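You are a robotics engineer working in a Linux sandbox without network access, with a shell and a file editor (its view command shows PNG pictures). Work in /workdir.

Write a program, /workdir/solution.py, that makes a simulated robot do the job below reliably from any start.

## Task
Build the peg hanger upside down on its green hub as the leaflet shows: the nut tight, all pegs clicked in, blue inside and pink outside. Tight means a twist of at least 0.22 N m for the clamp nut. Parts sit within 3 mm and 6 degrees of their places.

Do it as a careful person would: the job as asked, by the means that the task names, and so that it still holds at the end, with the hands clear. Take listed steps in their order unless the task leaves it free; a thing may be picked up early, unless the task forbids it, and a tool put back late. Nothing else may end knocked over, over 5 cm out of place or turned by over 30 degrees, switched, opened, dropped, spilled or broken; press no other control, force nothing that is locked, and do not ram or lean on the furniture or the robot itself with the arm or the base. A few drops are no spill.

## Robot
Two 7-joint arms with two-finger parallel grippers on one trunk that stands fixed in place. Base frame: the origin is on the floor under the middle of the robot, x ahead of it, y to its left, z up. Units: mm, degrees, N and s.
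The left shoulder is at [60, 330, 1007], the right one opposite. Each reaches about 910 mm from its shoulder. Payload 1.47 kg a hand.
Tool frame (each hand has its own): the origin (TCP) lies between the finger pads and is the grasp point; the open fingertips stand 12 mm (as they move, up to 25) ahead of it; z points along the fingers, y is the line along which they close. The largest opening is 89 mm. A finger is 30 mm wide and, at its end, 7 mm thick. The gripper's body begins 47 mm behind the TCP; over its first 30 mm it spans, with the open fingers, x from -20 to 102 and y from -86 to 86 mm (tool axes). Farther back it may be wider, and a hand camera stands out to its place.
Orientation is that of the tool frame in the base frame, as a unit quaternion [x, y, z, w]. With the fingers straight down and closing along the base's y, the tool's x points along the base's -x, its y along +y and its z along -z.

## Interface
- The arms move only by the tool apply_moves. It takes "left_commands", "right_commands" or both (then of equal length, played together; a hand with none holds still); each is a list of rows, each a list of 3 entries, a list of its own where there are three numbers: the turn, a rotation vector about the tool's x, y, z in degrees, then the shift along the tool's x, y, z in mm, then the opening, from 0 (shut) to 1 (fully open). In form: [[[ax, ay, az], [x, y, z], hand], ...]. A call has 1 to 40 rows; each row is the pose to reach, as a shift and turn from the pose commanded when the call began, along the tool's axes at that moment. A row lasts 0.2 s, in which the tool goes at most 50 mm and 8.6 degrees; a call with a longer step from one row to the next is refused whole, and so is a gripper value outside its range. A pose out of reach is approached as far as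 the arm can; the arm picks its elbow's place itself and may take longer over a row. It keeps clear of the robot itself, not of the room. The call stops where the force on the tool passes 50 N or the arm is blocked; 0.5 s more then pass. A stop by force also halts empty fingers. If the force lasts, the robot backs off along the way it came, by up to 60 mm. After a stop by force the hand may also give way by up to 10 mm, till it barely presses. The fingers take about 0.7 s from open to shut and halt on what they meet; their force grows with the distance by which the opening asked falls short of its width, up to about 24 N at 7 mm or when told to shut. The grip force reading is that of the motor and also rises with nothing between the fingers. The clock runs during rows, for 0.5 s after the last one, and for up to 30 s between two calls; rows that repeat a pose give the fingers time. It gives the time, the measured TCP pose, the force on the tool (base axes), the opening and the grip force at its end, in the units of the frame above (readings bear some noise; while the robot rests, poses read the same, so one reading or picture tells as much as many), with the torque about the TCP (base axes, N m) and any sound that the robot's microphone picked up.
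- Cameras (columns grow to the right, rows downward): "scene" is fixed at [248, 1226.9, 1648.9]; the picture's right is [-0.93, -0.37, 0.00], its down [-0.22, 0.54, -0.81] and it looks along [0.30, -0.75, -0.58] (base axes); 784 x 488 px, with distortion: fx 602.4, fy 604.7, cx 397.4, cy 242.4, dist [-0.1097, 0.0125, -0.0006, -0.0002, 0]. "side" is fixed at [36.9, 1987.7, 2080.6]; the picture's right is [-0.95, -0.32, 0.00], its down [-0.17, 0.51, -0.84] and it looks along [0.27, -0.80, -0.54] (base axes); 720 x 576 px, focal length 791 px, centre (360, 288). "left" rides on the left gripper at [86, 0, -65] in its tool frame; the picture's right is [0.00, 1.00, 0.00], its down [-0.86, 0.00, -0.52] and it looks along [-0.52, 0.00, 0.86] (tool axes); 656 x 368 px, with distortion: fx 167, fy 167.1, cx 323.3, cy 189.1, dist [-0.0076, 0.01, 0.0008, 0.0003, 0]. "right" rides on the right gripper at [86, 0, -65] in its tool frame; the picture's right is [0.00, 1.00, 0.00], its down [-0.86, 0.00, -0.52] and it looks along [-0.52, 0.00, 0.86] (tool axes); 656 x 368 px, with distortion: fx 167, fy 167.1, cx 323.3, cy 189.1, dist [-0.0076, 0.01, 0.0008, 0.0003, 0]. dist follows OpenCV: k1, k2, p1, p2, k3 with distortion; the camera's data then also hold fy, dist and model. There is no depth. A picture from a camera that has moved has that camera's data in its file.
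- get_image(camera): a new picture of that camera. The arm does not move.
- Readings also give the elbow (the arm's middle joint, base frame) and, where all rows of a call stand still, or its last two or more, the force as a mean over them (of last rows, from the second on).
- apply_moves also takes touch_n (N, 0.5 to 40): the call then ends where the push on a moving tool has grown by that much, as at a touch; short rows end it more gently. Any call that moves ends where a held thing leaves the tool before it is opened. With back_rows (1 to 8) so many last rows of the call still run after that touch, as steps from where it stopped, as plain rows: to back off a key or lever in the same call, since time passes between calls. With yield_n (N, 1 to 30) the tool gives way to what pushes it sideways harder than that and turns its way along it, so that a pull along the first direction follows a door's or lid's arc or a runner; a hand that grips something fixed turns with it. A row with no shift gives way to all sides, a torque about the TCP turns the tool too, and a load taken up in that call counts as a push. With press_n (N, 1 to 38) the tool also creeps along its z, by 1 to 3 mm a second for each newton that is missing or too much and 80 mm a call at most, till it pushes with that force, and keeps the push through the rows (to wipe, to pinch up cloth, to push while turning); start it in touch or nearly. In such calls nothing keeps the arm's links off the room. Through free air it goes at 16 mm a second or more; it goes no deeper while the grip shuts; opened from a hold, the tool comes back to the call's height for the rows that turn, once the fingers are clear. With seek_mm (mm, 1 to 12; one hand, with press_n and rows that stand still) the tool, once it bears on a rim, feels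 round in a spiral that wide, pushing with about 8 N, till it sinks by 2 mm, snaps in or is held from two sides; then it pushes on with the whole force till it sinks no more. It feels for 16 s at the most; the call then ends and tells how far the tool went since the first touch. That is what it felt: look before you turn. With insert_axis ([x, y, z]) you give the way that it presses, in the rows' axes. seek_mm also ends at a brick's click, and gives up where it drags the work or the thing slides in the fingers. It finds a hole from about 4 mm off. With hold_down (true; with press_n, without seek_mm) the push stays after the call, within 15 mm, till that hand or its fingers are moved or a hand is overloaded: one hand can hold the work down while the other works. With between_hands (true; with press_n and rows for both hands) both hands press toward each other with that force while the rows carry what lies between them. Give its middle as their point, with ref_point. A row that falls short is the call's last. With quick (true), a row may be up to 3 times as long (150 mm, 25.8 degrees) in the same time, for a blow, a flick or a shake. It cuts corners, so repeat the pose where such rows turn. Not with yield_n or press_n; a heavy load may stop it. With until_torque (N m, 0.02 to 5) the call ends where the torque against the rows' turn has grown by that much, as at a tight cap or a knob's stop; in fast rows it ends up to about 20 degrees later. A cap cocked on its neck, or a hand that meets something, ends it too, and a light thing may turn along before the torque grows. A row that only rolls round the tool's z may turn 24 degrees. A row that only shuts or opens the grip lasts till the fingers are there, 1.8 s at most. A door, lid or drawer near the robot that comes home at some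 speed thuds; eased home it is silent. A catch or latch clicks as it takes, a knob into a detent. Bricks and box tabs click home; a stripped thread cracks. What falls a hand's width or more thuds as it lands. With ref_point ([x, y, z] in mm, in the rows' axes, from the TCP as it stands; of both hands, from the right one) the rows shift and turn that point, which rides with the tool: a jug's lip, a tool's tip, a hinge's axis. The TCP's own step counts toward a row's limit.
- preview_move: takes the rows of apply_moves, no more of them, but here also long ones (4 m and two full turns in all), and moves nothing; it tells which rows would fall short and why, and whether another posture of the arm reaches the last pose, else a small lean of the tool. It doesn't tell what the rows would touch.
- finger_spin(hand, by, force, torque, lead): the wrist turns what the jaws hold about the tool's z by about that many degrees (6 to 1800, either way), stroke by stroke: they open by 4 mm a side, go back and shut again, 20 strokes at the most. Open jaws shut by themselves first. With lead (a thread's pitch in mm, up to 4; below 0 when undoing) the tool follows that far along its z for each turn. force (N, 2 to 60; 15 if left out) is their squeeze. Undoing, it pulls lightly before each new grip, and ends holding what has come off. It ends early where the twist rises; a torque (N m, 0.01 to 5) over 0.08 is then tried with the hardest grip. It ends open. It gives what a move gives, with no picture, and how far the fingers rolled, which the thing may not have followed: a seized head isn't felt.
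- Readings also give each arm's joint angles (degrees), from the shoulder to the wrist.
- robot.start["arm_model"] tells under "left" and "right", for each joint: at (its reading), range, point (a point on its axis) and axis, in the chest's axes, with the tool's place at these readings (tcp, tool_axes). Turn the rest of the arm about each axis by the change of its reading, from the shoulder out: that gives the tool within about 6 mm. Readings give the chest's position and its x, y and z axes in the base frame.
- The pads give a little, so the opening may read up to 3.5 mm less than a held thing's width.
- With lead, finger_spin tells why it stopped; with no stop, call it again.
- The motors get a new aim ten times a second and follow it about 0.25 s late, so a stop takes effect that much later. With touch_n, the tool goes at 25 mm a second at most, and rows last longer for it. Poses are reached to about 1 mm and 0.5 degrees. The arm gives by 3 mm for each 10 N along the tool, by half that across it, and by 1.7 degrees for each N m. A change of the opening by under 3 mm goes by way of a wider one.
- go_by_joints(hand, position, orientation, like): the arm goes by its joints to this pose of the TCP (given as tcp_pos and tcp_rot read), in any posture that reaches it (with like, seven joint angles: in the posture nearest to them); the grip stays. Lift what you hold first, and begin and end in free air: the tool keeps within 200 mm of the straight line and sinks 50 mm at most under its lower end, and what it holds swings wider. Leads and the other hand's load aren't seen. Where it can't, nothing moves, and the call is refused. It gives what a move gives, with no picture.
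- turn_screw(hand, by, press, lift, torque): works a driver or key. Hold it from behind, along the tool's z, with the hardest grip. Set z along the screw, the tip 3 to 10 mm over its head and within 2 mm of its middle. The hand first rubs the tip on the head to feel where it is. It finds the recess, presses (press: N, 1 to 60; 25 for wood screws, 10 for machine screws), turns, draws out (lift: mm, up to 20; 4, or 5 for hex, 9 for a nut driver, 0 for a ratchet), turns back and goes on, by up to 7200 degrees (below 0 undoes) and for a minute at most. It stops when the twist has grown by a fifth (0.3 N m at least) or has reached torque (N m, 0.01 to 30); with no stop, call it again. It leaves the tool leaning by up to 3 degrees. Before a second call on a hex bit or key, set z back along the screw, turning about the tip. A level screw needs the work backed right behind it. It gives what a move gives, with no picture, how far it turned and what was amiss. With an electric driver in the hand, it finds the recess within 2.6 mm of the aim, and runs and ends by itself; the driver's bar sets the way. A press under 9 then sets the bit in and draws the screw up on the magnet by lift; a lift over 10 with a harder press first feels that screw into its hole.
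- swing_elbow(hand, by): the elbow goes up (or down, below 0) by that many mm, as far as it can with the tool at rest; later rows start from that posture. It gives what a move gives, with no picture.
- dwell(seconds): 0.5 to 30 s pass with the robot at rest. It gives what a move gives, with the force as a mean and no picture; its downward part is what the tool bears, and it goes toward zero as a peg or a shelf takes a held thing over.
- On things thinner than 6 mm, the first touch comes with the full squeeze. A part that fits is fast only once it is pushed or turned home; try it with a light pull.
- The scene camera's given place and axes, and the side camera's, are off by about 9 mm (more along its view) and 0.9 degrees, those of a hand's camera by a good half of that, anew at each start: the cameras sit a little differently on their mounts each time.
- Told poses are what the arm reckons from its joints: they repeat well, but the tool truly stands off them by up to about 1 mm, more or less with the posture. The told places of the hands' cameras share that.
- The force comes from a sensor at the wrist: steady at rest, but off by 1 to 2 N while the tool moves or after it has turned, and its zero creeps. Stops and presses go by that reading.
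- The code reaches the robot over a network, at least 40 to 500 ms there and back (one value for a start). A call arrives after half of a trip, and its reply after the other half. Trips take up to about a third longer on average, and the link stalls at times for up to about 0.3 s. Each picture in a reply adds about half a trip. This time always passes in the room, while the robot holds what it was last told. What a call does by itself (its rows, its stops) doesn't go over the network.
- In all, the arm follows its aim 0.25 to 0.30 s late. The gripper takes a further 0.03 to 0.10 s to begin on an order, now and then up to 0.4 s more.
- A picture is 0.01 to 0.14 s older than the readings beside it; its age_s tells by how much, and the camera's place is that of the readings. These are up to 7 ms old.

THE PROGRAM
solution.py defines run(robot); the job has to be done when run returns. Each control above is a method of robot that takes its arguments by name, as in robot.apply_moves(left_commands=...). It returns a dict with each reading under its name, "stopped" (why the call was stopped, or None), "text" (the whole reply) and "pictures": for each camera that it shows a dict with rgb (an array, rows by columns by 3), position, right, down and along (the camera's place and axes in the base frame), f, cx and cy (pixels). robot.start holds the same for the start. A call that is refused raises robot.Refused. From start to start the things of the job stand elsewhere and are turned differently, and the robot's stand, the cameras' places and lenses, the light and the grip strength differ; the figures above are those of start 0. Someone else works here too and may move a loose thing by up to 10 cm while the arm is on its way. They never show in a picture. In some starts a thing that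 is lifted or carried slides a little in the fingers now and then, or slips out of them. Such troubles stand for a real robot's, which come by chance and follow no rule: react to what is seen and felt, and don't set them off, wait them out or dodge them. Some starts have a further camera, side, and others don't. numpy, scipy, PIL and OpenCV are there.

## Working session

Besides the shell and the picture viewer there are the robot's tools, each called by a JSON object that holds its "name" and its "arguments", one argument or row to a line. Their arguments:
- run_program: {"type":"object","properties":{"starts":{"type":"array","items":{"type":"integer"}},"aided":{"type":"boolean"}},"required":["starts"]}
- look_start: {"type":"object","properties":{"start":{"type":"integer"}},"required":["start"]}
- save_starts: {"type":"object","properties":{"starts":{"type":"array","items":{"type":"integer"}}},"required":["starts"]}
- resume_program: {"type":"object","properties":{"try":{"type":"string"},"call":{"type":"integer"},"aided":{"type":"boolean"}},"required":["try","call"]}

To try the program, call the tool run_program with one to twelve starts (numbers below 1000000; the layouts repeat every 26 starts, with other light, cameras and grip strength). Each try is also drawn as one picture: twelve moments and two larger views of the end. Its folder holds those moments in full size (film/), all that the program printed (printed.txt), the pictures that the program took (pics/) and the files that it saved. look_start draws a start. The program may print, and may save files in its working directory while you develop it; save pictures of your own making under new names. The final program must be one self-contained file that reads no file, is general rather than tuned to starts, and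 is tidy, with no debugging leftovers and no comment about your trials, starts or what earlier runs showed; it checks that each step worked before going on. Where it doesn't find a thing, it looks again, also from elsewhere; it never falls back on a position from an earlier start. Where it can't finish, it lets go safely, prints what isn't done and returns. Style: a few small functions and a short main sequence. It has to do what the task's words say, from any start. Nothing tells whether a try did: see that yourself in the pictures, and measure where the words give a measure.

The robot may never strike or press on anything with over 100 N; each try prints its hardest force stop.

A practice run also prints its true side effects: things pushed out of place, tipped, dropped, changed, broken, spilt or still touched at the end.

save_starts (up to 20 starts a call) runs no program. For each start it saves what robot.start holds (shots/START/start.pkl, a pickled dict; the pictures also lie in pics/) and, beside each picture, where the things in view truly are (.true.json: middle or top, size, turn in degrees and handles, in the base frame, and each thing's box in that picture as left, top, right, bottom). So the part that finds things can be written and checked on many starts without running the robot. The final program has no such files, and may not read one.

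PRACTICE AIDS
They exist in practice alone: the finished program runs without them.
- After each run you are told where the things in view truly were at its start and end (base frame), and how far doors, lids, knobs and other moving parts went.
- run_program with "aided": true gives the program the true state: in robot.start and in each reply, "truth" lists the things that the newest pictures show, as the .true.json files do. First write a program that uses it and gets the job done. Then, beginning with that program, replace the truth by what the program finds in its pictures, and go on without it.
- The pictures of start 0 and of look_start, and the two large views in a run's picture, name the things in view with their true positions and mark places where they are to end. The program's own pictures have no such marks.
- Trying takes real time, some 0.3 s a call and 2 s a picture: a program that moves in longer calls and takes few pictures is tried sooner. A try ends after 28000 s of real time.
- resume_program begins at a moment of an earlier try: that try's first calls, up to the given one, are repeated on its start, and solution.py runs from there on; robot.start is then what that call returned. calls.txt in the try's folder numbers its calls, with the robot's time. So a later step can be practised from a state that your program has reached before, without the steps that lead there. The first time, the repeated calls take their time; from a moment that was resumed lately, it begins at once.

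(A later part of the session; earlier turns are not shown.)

View /workdir/tmp/a.png

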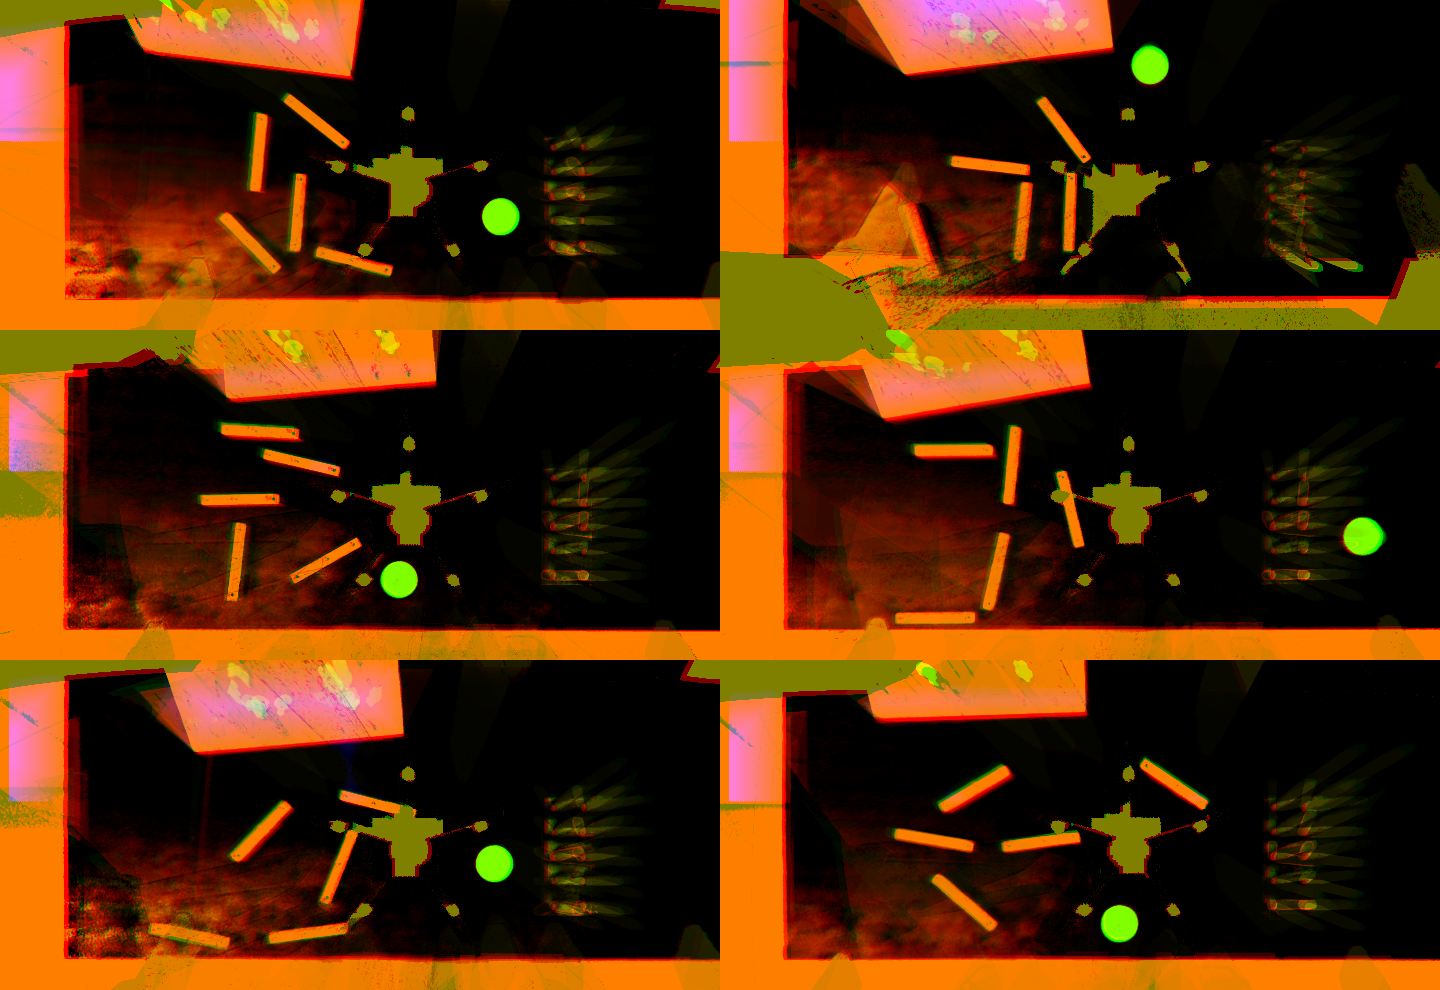

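```bash
cd /workdir && ls && cat build.sh && cat src/a_head.py src/b_picture.py src/c_hand.py
```

```text
__pycache__
build.sh
dev.py
geo.py
kin.py
lib0.py
mont.py
off.py
pics
runs
shots
solution.py
src
start0
t1.py
t10.py
t11.py
t12.py
t13.py
t14.py
t15.py
t16.py
t17.py
t18.py
t2.py
t3.py
t4.py
t5.py
t6.py
t7.py
t8.py
t9.py
tmp
#!/bin/bash
# usage: build.sh parts... -> solution.py
cd /workdir; : > solution.py
for p in "$@"; do if [ -f "$p" ]; then cat "$p" >> solution.py; else cat src/${p}_*.py >> solution.py; fi; done
python -m py_compile solution.py
"""Builds the peg hanger on its hub: five arms, the clamp nut, five blue and five pink pegs.

Poses are 4 x 4 matrices in the base frame (mm, degrees). Every place is measured with the hand
cameras; only the sizes of the kit's parts and of the gripper are given.
"""
import copy
import itertools

import cv2
import numpy as np
from scipy import ndimage
from scipy.optimize import least_squares
from scipy.spatial.transform import Rotation

X, Y, Z = np.eye(3)


# ---------------------------------------------------------------- poses

def shift(x=0.0, y=0.0, z=0.0):
    pose = np.eye(4)
    pose[:3, 3] = x, y, z
    return pose


def turn(axis, degrees):
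    """Rotation about a unit axis; an array of angles gives a stack of poses."""
    a = np.radians(degrees)[..., None, None]
    cross = np.zeros((4, 4))
    cross[:3, :3] = np.cross(np.eye(3), axis)
    return np.eye(4) + np.sin(a) * cross + (1 - np.cos(a)) * (cross @ cross)


def screw(numbers):
    """Pose from six numbers: a shift and a rotation vector."""
    pose = shift(*numbers[:3])
    pose[:3, :3] = cv2.Rodrigues(np.radians(numbers[3:6]))[0]
    return pose


def unscrew(pose):
    return np.r_[pose[:3, 3], Rotation.from_matrix(pose[:3, :3]).as_rotvec(degrees=True)]


def flat(x, y, z, yaw=0.0):
    return shift(x, y, z) @ turn(Z, yaw)


def inv(pose):
    return np.linalg.inv(pose)


def apply(pose, points):
    return np.asarray(points, float) @ pose[:3, :3].T + pose[:3, 3]


def place(pose):
    return pose[..., :3, 3]


def bearing(vector):
    return np.degrees(np.arctan2(vector[..., 1], vector[..., 0]))


def apart(a, b):
    return np.linalg.norm(place(a)[..., :2] - place(b)[..., :2], axis=-1)


def grid(*axes):
    return np.stack(np.meshgrid(*axes, indexing="ij"), -1).astype(float)


def ring(degrees):
    a = np.radians(degrees)
    return np.stack([np.cos(a), np.sin(a), 0 * a], -1)


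# ---------------------------------------------------------------- pictures

TABLE_BROWN = np.array([79, 61, 48.5])
GRIPPER_ROW = 312
CONTRAST = {"green": (-1, 1, 0), "wood": (0.8, 0.8, -1), "white": (0, 0, 1), "blue": (-1, 0, 1), "pink": (0.6, -1.2, 0.9)}


class Picture:
    """A white-balanced picture of a hand's camera; black stands for what it doesn't show."""

    def __init__(self, data, hand):
        axes = np.array([data["right"], data["down"], data["along"]], float).T
        self.told = shift(*data["position"])
        self.told[:3, :3] = Rotation.from_matrix(axes).as_matrix()
        self.hand, self.pose = hand, self.told @ screw(hand.mount)
        self.focal = np.array([data["f"], data.get("fy", data["f"])])
        self.centre = np.array([data["cx"], data["cy"]])
        self.lens = np.array(data.get("dist", np.zeros(5)), float)
        self.rgb = (data["rgb"][:GRIPPER_ROW] * hand.balance).astype(np.float32)

    def project(self, points):
        local = (points - place(self.pose)) @ self.pose[:3, :3]
        depth = np.maximum(local[..., 2], 1e-3)
        x, y = np.clip(local[..., 0] / depth, -3, 3), np.clip(local[..., 1] / depth, -3, 3)
        k1, k2, p1, p2, k3 = self.lens
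        r2 = np.minimum(x * x + y * y, 6)
        gain = 1 + r2 * (k1 + r2 * (k2 + r2 * k3))
        bent = [x * gain + 2 * p1 * x * y + p2 * (r2 + 2 * x * x),
                y * gain + 2 * p2 * x * y + p1 * (r2 + 2 * y * y)]
        return np.stack(bent, -1) * self.focal + self.centre

    def colours(self, pixels):
        rows = pixels.reshape(-1, pixels.shape[-2], 2).astype(np.float32)
        found = [cv2.remap(self.rgb, part, None, cv2.INTER_CUBIC) for part in np.array_split(rows, len(rows) // 30000 + 1)]
        return np.maximum(np.concatenate(found), 0).reshape(pixels.shape[:-1] + (3,))

    def sample(self, points):
        return self.colours(self.project(points))

    def without(self, points):
        """A copy that is black where these points stand in the way."""
        other, mask = copy.copy(self), np.zeros(self.rgb.shape[:2], np.uint8)
        pixels = self.project(points).round().astype(int)
        seen = ((pixels >= 0) & (pixels < mask.shape[::-1])).all(1)
        sizes = np.clip(600 / np.linalg.norm(points - place(self.pose), axis=1), 2, 9).round()
        for size in np.unique(sizes[seen]):
            dots = np.zeros_like(mask)
            dots[tuple(pixels[seen & (sizes == size)].T[::-1])] = 1
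            mask |= cv2.dilate(dots, round_kernel(size))
        other.rgb = self.rgb * (1 - mask[..., None])
        return other


def round_kernel(radius):
    return cv2.getStructuringElement(cv2.MORPH_ELLIPSE, (2 * int(radius) + 1,) * 2)


def ramp(value, low, high):
    return np.clip((value - low) / (high - low), 0, 1)


def share(colour, rgb):
    """How well, from 0 to 1, each pixel fits a named colour."""
    red, green, blue = np.moveaxis(np.log(rgb + 6), -1, 0)
    u, v, light = green - red, blue - green, rgb.max(-1)
    if colour == "green":
        return ramp(u, 0.1, 0.25) * ramp(v, -0.08, -0.18) * ramp(light, 25, 40)
    if colour == "blue":
        return ramp(u, 0.12, 0.3) * ramp(v, 0.08, 0.2) * ramp(light, 20, 35)
    if colour == "pink":
        return ramp(u, -0.25, -0.4) * ramp(v, -0.06, 0.06) * ramp(light, 30, 50)
    if colour == "wood":
        return ramp(u, -0.05, -0.15) * ramp(v, -0.22, -0.32) * ramp(rgb[..., 1], 66, 82)
    if colour == "table":
        return ramp(u, -0.06, -0.16) * ramp(v, -0.02, -0.1) * ramp(rgb[..., 1], 105, 85)
    return ramp(rgb.min(-1), 60, 88) * ramp(np.hypot(u, v + 0.04), 0.22, 0.13)


def find_edges(picture, pose, piece, reach):
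    """Looks within reach mm of a convex piece's outline for the places where its colour ends.

    Gives the outline's points in the piece's frame, the pixels of the edges, the outline's normals
    in the picture, and which of the points have an edge.
    """
    corners, colour, is_hole = piece
    pixels = picture.project(apply(pose, corners))
    hull = cv2.convexHull(pixels.astype(np.float32), returnPoints=False)[:, 0]
    hull = np.r_[hull, hull[0]]
    sides = np.diff(pixels[hull], axis=0)
    run = np.r_[0, np.cumsum(np.linalg.norm(sides, axis=1) + 1e-6)]
    count = int(np.clip(run[-1] / 3, 16, 90))
    at = (np.arange(count) + 0.5) * run[-1] / count
    points = np.stack([np.interp(at, run, values) for values in corners[hull].T], 1)
    out = (sides / np.diff(run)[:, None])[np.searchsorted(run, at) - 1, ::-1] * [1, -1] * (-1 if is_hole else 1)
    pixels = picture.project(apply(pose, points))
    span = np.clip(reach * picture.focal[0] / np.linalg.norm(apply(pose, points) - place(picture.pose), axis=1), 1.2, 14)
    steps = np.arange(-span.max() - 3, span.max() + 3, 0.25)
    rgb = picture.colours(pixels[:, None] + out[:, None] * steps[:, None])
    drop = -ndimage.gaussian_filter1d(rgb @ CONTRAST[colour], 3, order=1) * 4
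    rows, best = np.arange(count), np.where(abs(steps) <= span[:, None], drop, -1e9).argmax(1)
    before, peak, after = (drop[rows, best + k] for k in (-1, 0, 1))
    offset = steps[best] + 0.125 * (before - after) / np.minimum(before - 2 * peak + after, -1e-6)
    inside, outside = rgb[rows, best - 9], rgb[rows, best + 9]
    good = (peak > 4) & (peak >= np.maximum(before, after)) & (share(colour, inside) > 0.4) & (outside.max(1) > 0.5)
    if colour != "white" and not is_hole:
        good &= (share(colour, outside) < 0.6) & (np.ptp(outside, axis=1) > 0.12 * outside.max(1))
    return points, pixels + out * offset[:, None], out, good


def fit(model, spread, reaches):
    """Fits numbers, each expected within its spread of zero, to edges.

    model(numbers) yields (picture, pose, piece). Gives the numbers and, for each piece, the share
    of its outline that lies on an edge in the end.
    """
    def misses(trial):
        return [((picture.project(apply(pose, points[good])) - pixels[good]) * out[good]).sum(1)
                for (picture, pose, _), (points, pixels, out, good) in zip(model(trial), found)]

    spread = np.array(spread, float)
    numbers = 0 * spread
    for reach in reaches:
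        found = [find_edges(*outline, reach) for outline in model(numbers)]
        numbers = numbers + spread * least_squares(
            lambda step: np.concatenate(misses(numbers + spread * step) + [0.5 * (numbers / spread + step)]),
            0 * spread, loss="soft_l1" if reach > 2 else "cauchy", f_scale=0.4, max_nfev=25).x
    return numbers, np.array([(abs(miss) < 0.8).sum() / len(edges[0]) for miss, edges in zip(misses(numbers), found)])


# ---------------------------------------------------------------- hands

class Hand:
    """One arm with its gripper and its camera."""

    def __init__(self, robot, name):
        self.robot, self.name, self.side = robot, name, 1 if name == "left" else -1
        model, chest = robot.start["arm_model"][name], np.array(robot.start["chest position"])
        self.zero, self.limits = np.array(model["at"]), np.array(model["range"])
        self.points = np.array(model["point"]) + chest
        self.axes = np.array(model["axis"]) / np.linalg.norm(model["axis"], axis=1, keepdims=True)
        self.zero_pose = shift(*(model["tcp"] + chest))
        self.zero_pose[:3, :3] = Rotation.from_matrix(np.transpose(model["tool_axes"])).as_matrix()
        self.balance, self.mount, self.opening = None, np.zeros(6), 89.0
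        self.read(robot.start)

    def read(self, reply):
        self.reply = reply
        self.pose = shift(*reply[self.name + "_tcp_pos"])
        self.pose[:3, :3] = Rotation.from_quat(reply[self.name + "_tcp_rot"]).as_matrix()
        self.width, self.force = reply[self.name + "_grip_width"], np.array(reply[self.name + "_ft_force"])
        self.joints = np.array(reply[self.name + "_joint angles"])
        return reply

    def forward(self, joints):
        """Tool poses for rows of joint angles, with each joint's point and axis."""
        frame, points, axes = np.tile(np.eye(4), (len(joints), 1, 1)), [], []
        for point, axis, angle in zip(self.points, self.axes, (joints - self.zero).T):
            points.append(frame[:, :3] @ np.r_[point, 1])
            axes.append(frame[:, :3, :3] @ axis)
            frame = frame @ (shift(*point) @ turn(axis, angle) @ shift(*-point))
        return frame @ self.zero_pose, np.stack(points, 1), np.stack(axes, 1)

    def solve(self, poses):
        """Joint angles with the elbow up for a stack of poses, and whether each is well within reach."""
        poses = np.reshape(poses, (-1, 4, 4))
        joints = np.tile([0, 30, 0, 75, 0, 60, 0.0], (len(poses), 1))
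        joints[:, 0] = np.sign(self.axes[0, 2]) * bearing(place(poses) - 200 * poses[:, :3, 2] - self.points[0])
        roll = inv(self.forward(joints)[0]) @ poses
        joints[:, 6] = np.sign(self.axes[0, 2]) * bearing(roll[:, :2, 0] + roll[:, 1::-1, 1] * [1, -1])
        for _ in range(25):
            tools, points, axes = self.forward(joints)
            twist = Rotation.from_matrix(poses[:, :3, :3] @ tools[:, :3, :3].transpose(0, 2, 1)).as_rotvec()
            error = np.c_[(place(poses) - place(tools)) / 300, twist]
            slope = np.concatenate([np.cross(axes, place(tools)[:, None] - points) / 300, axes], 2)
            slope[:, 2] = 0
            step = slope @ np.linalg.solve(slope.transpose(0, 2, 1) @ slope + 1e-3 * np.eye(6), error[..., None])
            joints += np.degrees(step[..., 0]) / np.maximum(1, abs(step).max(1) / 0.45)
            joints[:, 3] = np.maximum(joints[:, 3], 33)
        joints[:, 6] = (joints[:, 6] + 180) % 360 - 180
        inside = ((joints > self.limits[:, 0] + 6) & (joints < self.limits[:, 1] - 6)).all(1)
        return joints, inside & (np.linalg.norm(error, axis=1) < 0.002)

    def swing(self, pose):
        """Goes to a pose by the joints."""
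        self.read(self.robot.go_by_joints(
            hand=self.name, position=place(pose).tolist(), like=self.solve(pose)[0][0].tolist(),
            orientation=Rotation.from_matrix(pose[:3, :3]).as_quat().tolist()))

    def move(self, *poses, opening=None, step=30.0, rest=0, **options):
        """Goes through the poses in straight lines; tells why the call was stopped, if it was."""
        self.opening = self.opening if opening is None else opening
        rows, last = [], np.zeros(6)
        for pose in poses or [self.pose]:
            goal = unscrew(inv(self.pose) @ pose)
            count = 1 + int(max(np.linalg.norm(goal[:3] - last[:3]) / step, np.linalg.norm(goal[3:] - last[3:]) / 7))
            rows += [[row[3:].tolist(), row[:3].tolist(), self.opening / 89]
                     for row in np.linspace(last, goal, count + 1)[1:]]
            last = goal
        rows += rows[-1:] * rest
        return self.read(self.robot.apply_moves(**{self.name + "_commands": rows}, **options))["stopped"]

    def settle(self, pose):
        for _ in range(3):
            self.move(pose, step=15, rest=1)
            if (abs(unscrew(inv(self.pose) @ pose)) < 0.2).all():
                break

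    def look(self):
        """A new picture; the first one, which shows mostly table, sets the white balance."""
        data = self.robot.get_image(camera=self.name)["pictures"][self.name]
        if self.balance is None:
            rgb = data["rgb"].reshape(-1, 3)
            self.balance = TABLE_BROWN / np.median(rgb[rgb[:, 0] > 1.3 * rgb[:, 2] + 3], 0)
        return Picture(data, self)


def pointing(yaw, tilt=0.0):
    """Fingers down with the camera on the side of yaw, then tilted so that they point that way."""
    return turn(Z, yaw) @ turn(X, 180) @ turn(Y, tilt)
```

```bash
cd /workdir && cat src/d_parts.py src/e_see.py && cat tmp/spy.py
```

```text
# ---------------------------------------------------------------- shapes

def solid(*boxes, step=4.0):
    """Points that fill boxes, each given as x from, x to, y from, y to, z from, z to."""
    return np.concatenate([grid(*(np.linspace(low, high, 2 + int((high - low) / step))
                                  for low, high in zip(box[::2], box[1::2]))).reshape(-1, 3) for box in boxes])


def disc(radius, low, high):
    points = solid((-radius, radius, -radius, radius, low, high))
    return points[np.hypot(points[:, 0], points[:, 1]) < radius + 1]


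def gripper(opening):
    """Points of the gripper, the camera and the wrist in the tool frame."""
    h = opening / 2
    link = solid((-8, 8, 0, 38, -8, 0), step=6)
    link[:, 2] -= link[:, 1] * (0.5 + opening / 150)
    half = np.r_[solid((-15, 15, h, h + 7, 14, 24), (-15, 15, h, h + 13, -15, 14), (-15, 15, h, h + 16, -47, -15), step=6),
                 link + [0, h + 15, -16],
                 solid((-25, 32, 0, 55, -80, -46), (-38, 38, 0, 55, -170, -80), (-58, -30, 0, 19, -125, -78),
                       (38, 110, 0, 18, -125, -88), (70, 110, 0, 18, -88, -62), (-52, 52, 0, 52, -290, -150), step=11)]
    return np.r_[half, half * [1, -1, 1]]


# An arm's origin is under its root hole, the nut's under its middle, a peg's at the tip of its stem.
SHAPES = {"arm": solid((-10, 143, -9, 9, 0, 12)),
          "nut": np.r_[disc(36, 0, 4), disc(16, 4, 22)],
          "peg": solid((-2, 2, -2, 2, 0, 9), (-9, 9, -6, 6, 9, 45), (-7, 7, -6, 6, 45, 81))}
SOCKETS = {"blue": 73, "pink": 131}
ARM_TOP, BOSS_TOP, STEM = 12, 14, 9

# The hub's origin is the middle of its upper face, with x along a spoke of the jig.
PIN_RADIUS, JIG_HEIGHT = 27.5, 73.5
SPOKES = turn(Z, np.arange(5) * 72.0)
JIG = np.concatenate([disc(46, -6, 10), disc(5, 0, 24), disc(30, -JIG_HEIGHT, -6), solid((-60, 60, -60, 60, -17, -6))] + [
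    apply(spoke, solid((0, 175, -14, 14, -17, -6), (75, 175, -6, 6, -6, 0), (143, 157, -7, 7, -JIG_HEIGHT, -17)))
    for spoke in SPOKES])


def block(*box):
    return grid(box[:2], box[2:4], box[4:]).reshape(-1, 3)


def circles(radius, *heights, x=0.0):
    return np.concatenate([radius * ring(np.arange(0, 360, 6)) + [x, 0, z] for z in heights])


# Convex pieces whose outlines show in a picture: their corners, their colour, and whether they are holes.
PIECES = {"hub": [(circles(46, -4.3, 0), "green", False)] +
                 [(apply(spoke, block(80, 175, -14, 14, -17, -6.3)), "wood", False) for spoke in SPOKES],
          "arm": [(block(-10, 143, -9, 9, ARM_TOP, ARM_TOP), "white", False), (circles(4.35, ARM_TOP), "white", True)] +
                 [(circles(3.2, BOSS_TOP, x=x), "white", True) for x in SOCKETS.values()],
          "nut": [(circles(36, 0, 4), "green", False), (circles(3.5, 22), "green", True)]}
PIECES.update({colour: [(np.r_[block(-9, 9, -6, 6, 21, 21), block(-6, 6, -6, 6, 61, 61), block(-4, 4, -6, 6, 81, 81)], colour, False),
                        (circles(7.5, 9, 12), colour, False), (circles(2.8, 0, 9), colour, False)] for colour in SOCKETS})


class Part:
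    def __init__(self, kind, pose, colour=None):
        self.kind, self.pose, self.colour, self.mounted = kind, pose, colour, False

    def points(self):
        return apply(self.pose, SHAPES[self.kind])


class Heights:
    """A map of how high things stand over the table, with a margin round them."""

    def __init__(self, points, table):
        self.map = np.full((700, 900), table, np.float32)
        np.maximum.at(self.map, self.cells(points), points[:, 2])
        self.map = cv2.dilate(self.map, cv2.getStructuringElement(cv2.MORPH_ELLIPSE, (5, 5)))

    def cells(self, points):
        return (np.clip(points[..., 0] / 2 + 0.5, 0, 699).astype(int),
                np.clip(points[..., 1] / 2 + 450.5, 0, 899).astype(int))

    def room(self, poses, points):
        """The least height of the points over the map, at any of the poses."""
        poses = np.reshape(poses, (-1, 4, 4))
        moved = points @ poses[:, :3, :3].transpose(0, 2, 1) + place(poses)[:, None]
        return (moved[..., 2] - self.map[self.cells(moved)]).min()


# ---------------------------------------------------------------- finding things

def plane(middle, half, z, cell=2.0):
    """A level grid of points round a middle, half mm to each side."""
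    half = np.broadcast_to(half, 2)
    return grid(*(np.arange(m - h, m + h, cell) for m, h in zip(middle, half)), [z])[:, :, 0]


def from_above(pictures, points, colour):
    """At each point, from -1 where the pictures show the table there to 1 where they show the colour."""
    total, weights = 0, 1e-12
    for picture in pictures:
        rgb = picture.sample(points)
        hit, miss = share(colour, rgb), share("table", rgb)
        weight = 1 / ((points - place(picture.pose)) ** 2).sum(-1)
        total, weights = total + weight * (hit - miss), weights + weight * np.maximum(hit + miss, 0.3 * (rgb.max(-1) > 1))
    return (total / weights).astype(np.float32)


def peaks(scores, least, spacing):
    """The cells of a map's local maxima, the best first."""
    cells = np.argwhere((scores == ndimage.maximum_filter(scores, spacing)) & (scores > least))
    return sorted(map(tuple, cells), key=lambda cell: -scores[cell])


def match(image, inside, around):
    return cv2.filter2D(image, -1, inside / inside.sum() - around / around.sum(), borderType=cv2.BORDER_CONSTANT)


def find_hub(pictures):
    """The hub roughly: a green disc in a wooden surround at the same place in all pictures."""
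    radius, best = np.linalg.norm(plane((0, 0), 66, 0, 4), axis=-1), (0, None)
    for z in range(600, 950, 10):
        points = plane((600, 0), (350, 500), z, 4)
        rgb = np.array([picture.sample(points) for picture in pictures])
        image = (share("green", rgb) - share("wood", rgb)).mean(0).astype(np.float32)
        scores = match(image, radius < 44, (radius > 48) & (radius < 60))
        best = max(best, (scores.max(), tuple(points.reshape(-1, 3)[scores.argmax()])))
    if best[0] < 0.7:
        return None
    hubs = flat(*best[1]) @ turn(Z, np.arange(-36, 36.0))
    rails = np.concatenate([apply(spoke, solid((85, 165, -10, 10, -4, -4))) for spoke in SPOKES])
    return max(hubs, key=lambda hub: sum(share("wood", p.sample(apply(hub, rails))).sum() for p in pictures))


def calibrate(hand, pictures, hub):
    """Finds the hub and the camera's error on its mount together, from views of the hub all round."""
    def model(numbers):
        for picture in pictures:
            picture.pose = picture.told @ screw(numbers[:6])
            yield from ((picture, hub @ flat(*numbers[6:]), piece) for piece in PIECES["hub"])

    numbers, met = fit(model, [6, 6, 6, 0.6, 0.6, 0.6, 10, 10, 10, 3], (12, 6, 3, 1.5))
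    hand.mount = numbers[:6]
    return hub @ flat(*numbers[6:]), met.mean()


def find_tall(pictures, hub):
    """Points on top of big pale things beyond the hub, such as the leaflet, which leans back from its foot."""
    points = plane(place(hub)[:2] + [350, 0], (250, 800), hub[2, 3] - JIG_HEIGHT, 4)
    pale = (from_above(pictures, points, "white") > 0).astype(np.uint8)
    pale = cv2.morphologyEx(pale, cv2.MORPH_OPEN, round_kernel(4))
    pale = cv2.morphologyEx(pale, cv2.MORPH_CLOSE, round_kernel(16))
    points[..., 2] += np.minimum(15 + 2.2 * 4 * ndimage.distance_transform_edt(pale), 280)
    return points[pale > 0]


def measure(pictures, pose, kind, spread, reaches=(5, 2.5, 1.2)):
    """Fits a thing's pose to its outlines; spread holds how far off it may be along and about its own axes."""
    free = np.flatnonzero(spread)
    moved = lambda numbers: pose @ screw(numbers @ np.eye(6)[free])
    numbers, met = fit(lambda numbers: ((picture, moved(numbers), piece) for picture in pictures for piece in PIECES[kind]),
                       np.array(spread)[free], reaches)
    return moved(numbers), met.reshape(len(pictures), -1).max(0)


def find_arms(pictures, points):
    image, offsets = from_above(pictures, points + ARM_TOP * Z, "white"), plane((1, 1), 91, 0)
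    yaws, scores, found = np.arange(0, 180, 4), [], []
    for yaw in yaws:
        along, across, _ = np.moveaxis(abs(offsets @ turn(Z, yaw)[:3, :3]), -1, 0)
        scores.append(match(image, (along < 76) & (across < 8), (along < 88) & (across < 24) & ((along > 79) | (across > 16))))
    for cell in peaks(np.max(scores, 0), 1.15, 13):
        middle = flat(*points[cell], yaws[np.argmax([score[cell] for score in scores])])
        if all(abs(apply(inv(arm), place(middle))[1]) > 12 or apart(arm @ shift(66.5), middle) > 110 for arm in found):
            near = sorted(pictures, key=lambda picture: apart(picture.pose, middle))[:4]
            ways = [measure(near, middle @ turn(Z, way) @ shift(-66.5), "arm", (5, 3, 0, 0, 0, 3)) for way in (0, 180)]
            pose, met = max(ways, key=lambda way: way[1].sum())
            if met[0] > 0.3:
                found.append(pose)
    return found


def find_nuts(pictures, points):
    radius = np.linalg.norm(plane((1, 1), 57, 0), axis=-1)
    scores = match(from_above(pictures, points + 4 * Z, "green"), radius < 35, (radius > 40) & (radius < 52))
    fits = [measure(pictures, shift(*points[cell]), "nut", (5, 5, 0, 0, 0, 0)) for cell in peaks(scores, 1.2, 35)]
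    return [pose for pose, met in fits if met[0] > 0.3]

import pickle, time as _time
class Spy:
    """dev only: logs every call"""
    KNOWN = ('t:', 'left_', 'right_', 'chest', 'left joints', 'right joints')
    def __init__(s, robot):
        s.robot, s.start, s.n, s.out, s.pics = robot, robot.start, 0, open('trace.txt', 'w'), []
        s.clock = _time.process_time()
    def note(s, *a): print('   #', *a, file=s.out, flush=True)
    def __getattr__(s, name):
        def call(**k):
            cpu = _time.process_time() - s.clock
            hand = k.get('hand') or k.get('camera') or ('left' if 'left_commands' in k else 'right')
            rows = k.get(hand + '_commands')
            opts = {a: np.round(b, 2).tolist() for a, b in k.items() if a not in ('hand', 'camera', 'orientation', 'like') and 'commands' not in a}
            try: r = getattr(s.robot, name)(**k)
            except Exception as e:
                print('REFUSED', name, hand, opts, e, file=s.out, flush=True); raise
            s.n += 1
            if name == 'get_image':
                s.pics.append(dict(n=s.n, hand=hand, pic=r['pictures'][hand], truth=r.get('truth')))
                print(s.n, 'pic', hand, len(s.pics) - 1, f'cpu {cpu:.1f}' if cpu > 1 else '', file=s.out, flush=True)
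            else:
                extra = [l.split('; the commanded')[0].replace('the force on the tool changed by as much as was asked', 'TOUCH')[:200] for l in r['text'].split('\n') if not l.startswith(s.KNOWN)]
                print(s.n, r.get('t'), name[:5], hand[0], f'{len(rows)}r' if rows else '', opts or '', r.get(hand + '_tcp_pos'), 'F', r.get(hand + '_ft_force'), 'w', r.get(hand + '_grip_width'), extra or '', f'cpu {cpu:.1f}' if cpu > 1 else '', file=s.out, flush=True)
            s.clock = _time.process_time()
            return r
        return call
_run = run
def run(robot):
    global SPY
    SPY = Spy(robot)
    try: _run(SPY)
    finally: pickle.dump(SPY.pics, open('pics.pkl', 'wb'))
```

```bash
cd /workdir && cat off.py t18.py geo.py mont.py t7.py && cat tmp/m4.py && cat t15.py && ls runs shots start0 start0/pics
```

```text
from dev import *
load_src(globals(),'a','b','c','d','e')
import time
def layout(s):
    th,h=truth(s); hub=flat(h[0]+.5,h[1],793.5); P=[]
    for t in th:
        c=t['centre']
        if t['name']=='hanger arm': P.append(Part('arm',flat(c[0],c[1],720,t['yaw'])@shift(-66.5)))
        if t['name']=='clamp nut': P.append(Part('nut',flat(c[0],c[1],720)))
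        if t['name']=='swivel peg': P.append(Part('peg',flat(c[0],c[1],727)))
    return hub,P
class FH:
    def __init__(s,rgb):
        rgb=rgb.reshape(-1,3); s.balance=TABLE_BROWN/np.median(rgb[rgb[:,0]>1.3*rgb[:,2]+3],0); s.mount=np.zeros(6)
def logs(s):
    out={}
    for n in('left','right'):
        L=pickle.load(open(f'runs/005_start{s}/{n}_log.pkl','rb')); h=FH(L[0]['pic']['rgb'])
        out[n]=(h,{t:[Picture(l['pic'],h) for l in L if l['tag']==t] for t in('survey','cal','rack','arms')})
    return out
def overlay(p,items,k=3,box=None,reach=1.2):
    im=cv2.resize(np.clip(p.rgb*1.2,0,255).astype(np.uint8),None,fx=k,fy=k,interpolation=cv2.INTER_CUBIC); U=[]
    for pose,kind in items:
        for pc in PIECES[kind]:
            pts,px,out,good=find_edges(p,pose,pc,reach); uv=p.project(apply(pose,pts)); U.append(uv)
            for a,b,o,g in zip(uv,px,out,good):
                c=(255,0,0) if not g else (255,255,0) if abs((a-b)@o)<.8 else (255,0,255)
                cv2.circle(im,tuple(np.round(((a+.5)*k-.5)*16).astype(int).tolist()),14,c,-1,cv2.LINE_AA,4)
    if box:
        c=(np.concatenate(U).mean(0)*k).astype(int); im=np.pad(im,((box,box),(box,box),(0,0))); c=np.clip(c,0,[im.shape[1]-2*box,im.shape[0]-2*box]); im=im[c[1]:c[1]+2*box,c[0]:c[0]+2*box]
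    return im
from off import *
ims=[];C={}
for s in(0,3,7,11,12,22):
    hub0,P=layout(s); D=logs(s); t=time.time()
    sv=D['left'][1]['survey']+D['right'][1]['survey']
    hub=find_hub(sv); print(s,'rough',unscrew(inv(hub0)@hub)[[0,1,2,5]],round(time.time()-t,1)); hubs=[]
    for n,(h,pp) in D.items():
        t=time.time(); hb,q=calibrate(h,[pp['cal'][i] for i in(0,1,2,4,5,6,7)],hub); hubs.append(hb); C[s,n]=h.mount
        print('  ',n,h.mount,unscrew(inv(hub0)@hb)[[0,1,2,5]],round(q,2),round(time.time()-t,1))
        for v in pp.values():
            for p in v: p.pose=p.told@screw(h.mount)
    hub=hubs[0]@screw(unscrew(inv(hubs[0])@hubs[1])/2); C[s]=hub; t=time.time()
    tall=find_tall(sv,hub); pts=plane(place(hub)[:2]+[50,100],(330,720),hub[2,3]-JIG_HEIGHT)
    allp=[p.without(apply(hub,JIG)) for p in sv+D['left'][1]['cal'][:3]+D['right'][1]['cal'][:3]]
    A=find_arms(allp,pts); N=find_nuts(allp,pts)
    for kind,F in(('arm',A),('nut',N)):
        for f in F:
            q=min((p for p in P if p.kind==kind),key=lambda p:apart(p.pose@shift(66.5),f@shift(66.5)))
            print('     ',kind,unscrew(inv(q.pose)@f)[[0,1,5]].round(1),end='')
    print(round(time.time()-t,1))
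    im=np.dstack([from_above(allp,pts+12*Z,'white')*.5+.5,from_above(allp,pts+4*Z,'green')*.5+.5,np.zeros(pts.shape[:2])])
    H=Heights(tall,720); im[...,2]=(H.map[H.cells(pts)]-720)/280; ims.append((im[::-1,::-1]*255).astype(np.uint8))
pickle.dump(C,open('tmp/cal2.pkl','wb'))
save('tmp/a.png',tile(ims,2))
import numpy as np, cv2, pickle
from scipy.spatial.transform import Rotation as Rot
class Cam:
    def __init__(s, pic, dp=(0,0,0), dr=(0,0,0)):
        s.rgb = pic['rgb']
        R = np.array([pic['right'], pic['down'], pic['along']], float).T
        u,_,v = np.linalg.svd(R); R = u@v
        s.p = np.array(pic['position'], float) + R @ np.array(dp, float)
        s.R = R @ Rot.from_rotvec(dr, degrees=True).as_matrix()
        s.f = np.array([pic['f'], pic.get('fy', pic['f'])]); s.c = np.array([pic['cx'], pic['cy']])
        s.k = np.array(pic.get('dist', np.zeros(5)), float)
    def distort(s, x, y):
        k1,k2,p1,p2,k3 = s.k; r2 = x*x+y*y
        g = 1+r2*(k1+r2*(k2+r2*k3))
        return x*g+2*p1*x*y+p2*(r2+2*x*x), y*g+p1*(r2+2*y*y)+2*p2*x*y
    def project(s, P):
        q = (np.asarray(P, float)-s.p) @ s.R
        z = np.maximum(q[...,2], 1e-3)
        x,y = s.distort(np.clip(q[...,0]/z,-2.6,2.6), np.clip(q[...,1]/z,-2.6,2.6))
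        return np.stack([x,y],-1)*s.f+s.c
    def ray(s, uv):
        d = (np.asarray(uv, float)-s.c)/s.f; x = d.copy()
        for _ in range(30):
            x = x+0.7*(d-np.stack(s.distort(x[...,0],x[...,1]),-1))
        v = np.concatenate([x, np.ones_like(x[...,:1])],-1) @ s.R.T
        return v/np.linalg.norm(v,axis=-1,keepdims=True)
    def on(s, uv, z):
        v = s.ray(uv); return s.p+v*((z-s.p[2])/v[...,2:])
    def sample(s, P, interp=cv2.INTER_CUBIC):
        uv = s.project(P).astype(np.float32)
        return cv2.remap(s.rgb, uv[...,0], uv[...,1], interp)
    def ortho(s, x0,x1,y0,y1,z,res):
        X,Y = np.meshgrid(np.arange(x0,x1,res), np.arange(y0,y1,res), indexing='ij')
        return s.sample(np.stack([X,Y,np.full_like(X,z)],-1))
def save(fn, im): cv2.imwrite(fn, np.ascontiguousarray(im[...,::-1]))
def tile(ims, cols):
    h=max(i.shape[0] for i in ims); w=max(i.shape[1] for i in ims)
    W=np.zeros((h*((len(ims)+cols-1)//cols), w*cols,3),np.uint8)
    for k,i in enumerate(ims):
        if i.ndim==2: i=np.dstack([i]*3)
        W[(k//cols)*h:(k//cols)*h+i.shape[0],(k%cols)*w:(k%cols)*w+i.shape[1]]=i
    return W
import sys
from PIL import Image, ImageDraw
# usage: mont.py out cols scale [crop l,t,r,b] files...
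out, cols, sc = sys.argv[1], int(sys.argv[2]), float(sys.argv[3])
fs = sys.argv[4:]; crop=None
if ',' in fs[0]: crop=tuple(map(int,fs[0].split(','))); fs=fs[1:]
ims=[Image.open(f).convert('RGB') for f in fs]
if crop: ims=[i.crop(crop) for i in ims]
ims=[i.resize((int(i.width*sc),int(i.height*sc)),Image.BICUBIC) for i in ims]
w=max(i.width for i in ims);h=max(i.height for i in ims)
W=Image.new('RGB',(w*cols,h*((len(ims)+cols-1)//cols)))
for k,i in enumerate(ims):
    ImageDraw.Draw(i).text((2,2),'/'.join(fs[k].split('/')[-1:]),fill=(255,255,0))
    W.paste(i,((k%cols)*w,(k//cols)*h))
W.save(out)
from geo import *
import json,glob
np.set_printoptions(suppress=True,precision=2,linewidth=170)
def truth(s):
    th={}
    for f in glob.glob(f'shots/{s%26}/pics/*.true.json'):
        for t in json.load(open(f))['things']: th[(t['name'],tuple(t['centre']))]=t
    th=list(th.values())
    P=np.array([t['centre'] for t in th if t['name']=='swivel peg'])
    return th,np.r_[(P.min(0)+P.max(0))[:2]/2+[14,315],792]
if __name__=='__main__':
  ims=[]
  for s in range(26):
    st=pickle.load(open(f'shots/{s}/start.pkl','rb'))
    im=np.zeros((200,200,3),np.uint8)
    for n in ('left','right'):
        rgb=cv2.GaussianBlur(st['pictures'][n]['rgb'].astype(np.float32),(0,0),1.0)+4
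        body=np.median(rgb[335:360,280:380].reshape(-1,3),0)
        l=np.log(rgb[:320]); u=l[...,1]-l[...,0]; v=l[...,2]-l[...,1]
        if s<8: print(s,n,body,np.log(body[1]/body[0]).round(2),np.log(body[2]/body[1]).round(2))
        i=np.clip(100-v*100,0,199).astype(int); j=np.clip(100+u*100,0,199).astype(int)
        im[i,j]=np.clip(rgb[:320]*1.4,0,255)
    im[::50,::4]=255; im[::4,::50]=255
    ims.append(im)
  save('tmp/a.png',tile(ims,7))

def run(robot):
    for n in ('left', 'right'): robot.start['pictures'].setdefault(n, dict(rgb=np.ones((368, 656, 3))))
    L, R = Hand(robot, 'left'), Hand(robot, 'right')
    L.swing(shift(400, 400, 1050) @ pointing(0)); h = R
    h.swing(shift(560, -100, 900) @ pointing(0))
    hub = flat(642.3, 99.8, 793.5)
    def tell(tag):
        r = robot.get_image(camera='right')
        t = min((t for t in r['truth'] if t['name'] == 'swivel peg'), key=lambda t: np.hypot(*(np.array(t['centre'][:2]) - place(h.pose)[:2])))
        robot.note(tag, t['centre'], t['foot_top_z'][0], t['tilt'], 'below', round(h.pose[2, 3] - t['foot_top_z'][0], 1))
    for i, (c, a, da, r) in enumerate(zip(((580, -245), (532, -245), (532, -185), (580, -185), (628, -245), (628, -185)), (288, 216, 288, 216, 144, 144), (2, 3.3, 2, 3.3, 3, 3), (131, 73, 73, 131, 73, 131))):
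        peg = flat(c[0], c[1], 727); g = shift(z=45) @ pointing(0)
        goal = hub @ turn(Z, a) @ shift(27.5) @ turn(Z, da) @ shift(r, 0, 5.5) @ turn(Z, 180 * (a < 270)) @ g
        h.swing(shift(z=170) @ peg @ g); h.move(shift(z=45) @ peg @ g, opening=30)
        h.move(peg @ g, step=10); h.move(opening=0)
        h.move(shift(z=180) @ peg @ g)
        h.swing(shift(z=105) @ goal)
        h.move(shift(z=13) @ goal); tell('over'); robot.note('goal', place(goal))
        h.move(shift(z=-4) @ goal, step=1, touch_n=(4, 6, 8, 10, 4, 6)[i]); snapped = 'snap' in h.reply['text']; tell('pushed')
        if h.pose[2, 3] - goal[2, 3] > 5:
            h.move(rest=2, press_n=4, seek_mm=3); snapped = 'snap' in h.reply['text']; tell('sought')
        for f in (6, 10, 15, 20):
            if snapped: break
            h.move(rest=5, press_n=f); snapped = 'snap' in h.reply['text']; tell(f'pressed {f}')
        h.move(opening=30); h.move(shift(z=75) @ h.pose); tell('left'); h.move(shift(z=30) @ h.pose)
from t11 import *
import itertools,sys
C=sorted((abs(t)/8+(z-45)/10,z,side,t) for z,side,t in itertools.product((45,55,65,75,85),(0,180),(0,8,-8,16,-16,24,-24,32,40,48,56)))
g=np.array([shift(z=z)@pointing(side,t) for _,z,side,t in C]); body=gripper(26)
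seen=set()
for s in range(26):
    hub,P=layout(s); key=tuple((place(hub)[:2]/10).round())
    if key in seen: continue
    seen.add(key)
    pegs=sorted([p for p in P if p.kind=='peg'],key=lambda p:(-p.pose[1,3],p.pose[0,3]))
    top=Heights(np.concatenate([apply(hub,JIG)]+[p.points() for p in pegs]),736)
    pick=np.array([[h.solve(p.pose@g)[1]&h.solve(shift(z=90)@p.pose@g)[1]&np.array([top.room(p.pose@x,body)>2 for x in g]) for p in pegs] for h in H])
    S={c:[hub@k@shift(27.5+r,0,5.5) for k in SPOKES] for c,r in SOCKETS.items()}
    line=f'{s} {place(hub)[:2].round()}'
    for c in S:
        pts=[apply(hub,JIG),apply(hub@shift(z=12),SHAPES['nut'])]+[apply(hub@k@shift(27.5),SHAPES['arm']) for k in SPOKES]+[apply(q,SHAPES['peg']) for cc in (('blue',) if c=='blue' else S) for q in S[cc]]
        top=Heights(np.concatenate(pts),720); line+=' || '
        for q in S[c]:
            for yaws in((0,180),(20,-20,160,200),range(0,360,15)):
                ok=np.zeros((2,len(C)),bool)
                for y in yaws:
                    T=q@turn(Z,y)@g; free=np.array([top.room(x,body)>2 for x in T])
                    ok|=np.array([h.solve(T)[1]&h.solve(shift(z=30)@T)[1]&free for h in H])
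                both=pick&ok[:,None]
                if both.any(): break
            b=both.any((0,1)).argmax()
            line+=f" {'' if len(yaws)==2 else '~'*len(yaws[:5])}{both.any((0,2)).sum()}:{C[b][1]},{abs(C[b][3])}"
    print(line)
runs:
003_start0
004_start0
005_start0
005_start11
005_start12
005_start22
005_start3
005_start7
006_start0
007_start0
008_start0
009_start0
010_start0
011_start0
012_start0
013_start0
014_start0

shots:
0
1
10
11
12
13
14
15
16
17
18
19
2
20
21
22
23
24
25
3
4
5
6
7
8
9

start0:
pics

start0/pics:
000_left.json
000_left.png
000_right.json
000_right.png
000_scene.json
000_scene.png
000_side.json
000_side.png
```

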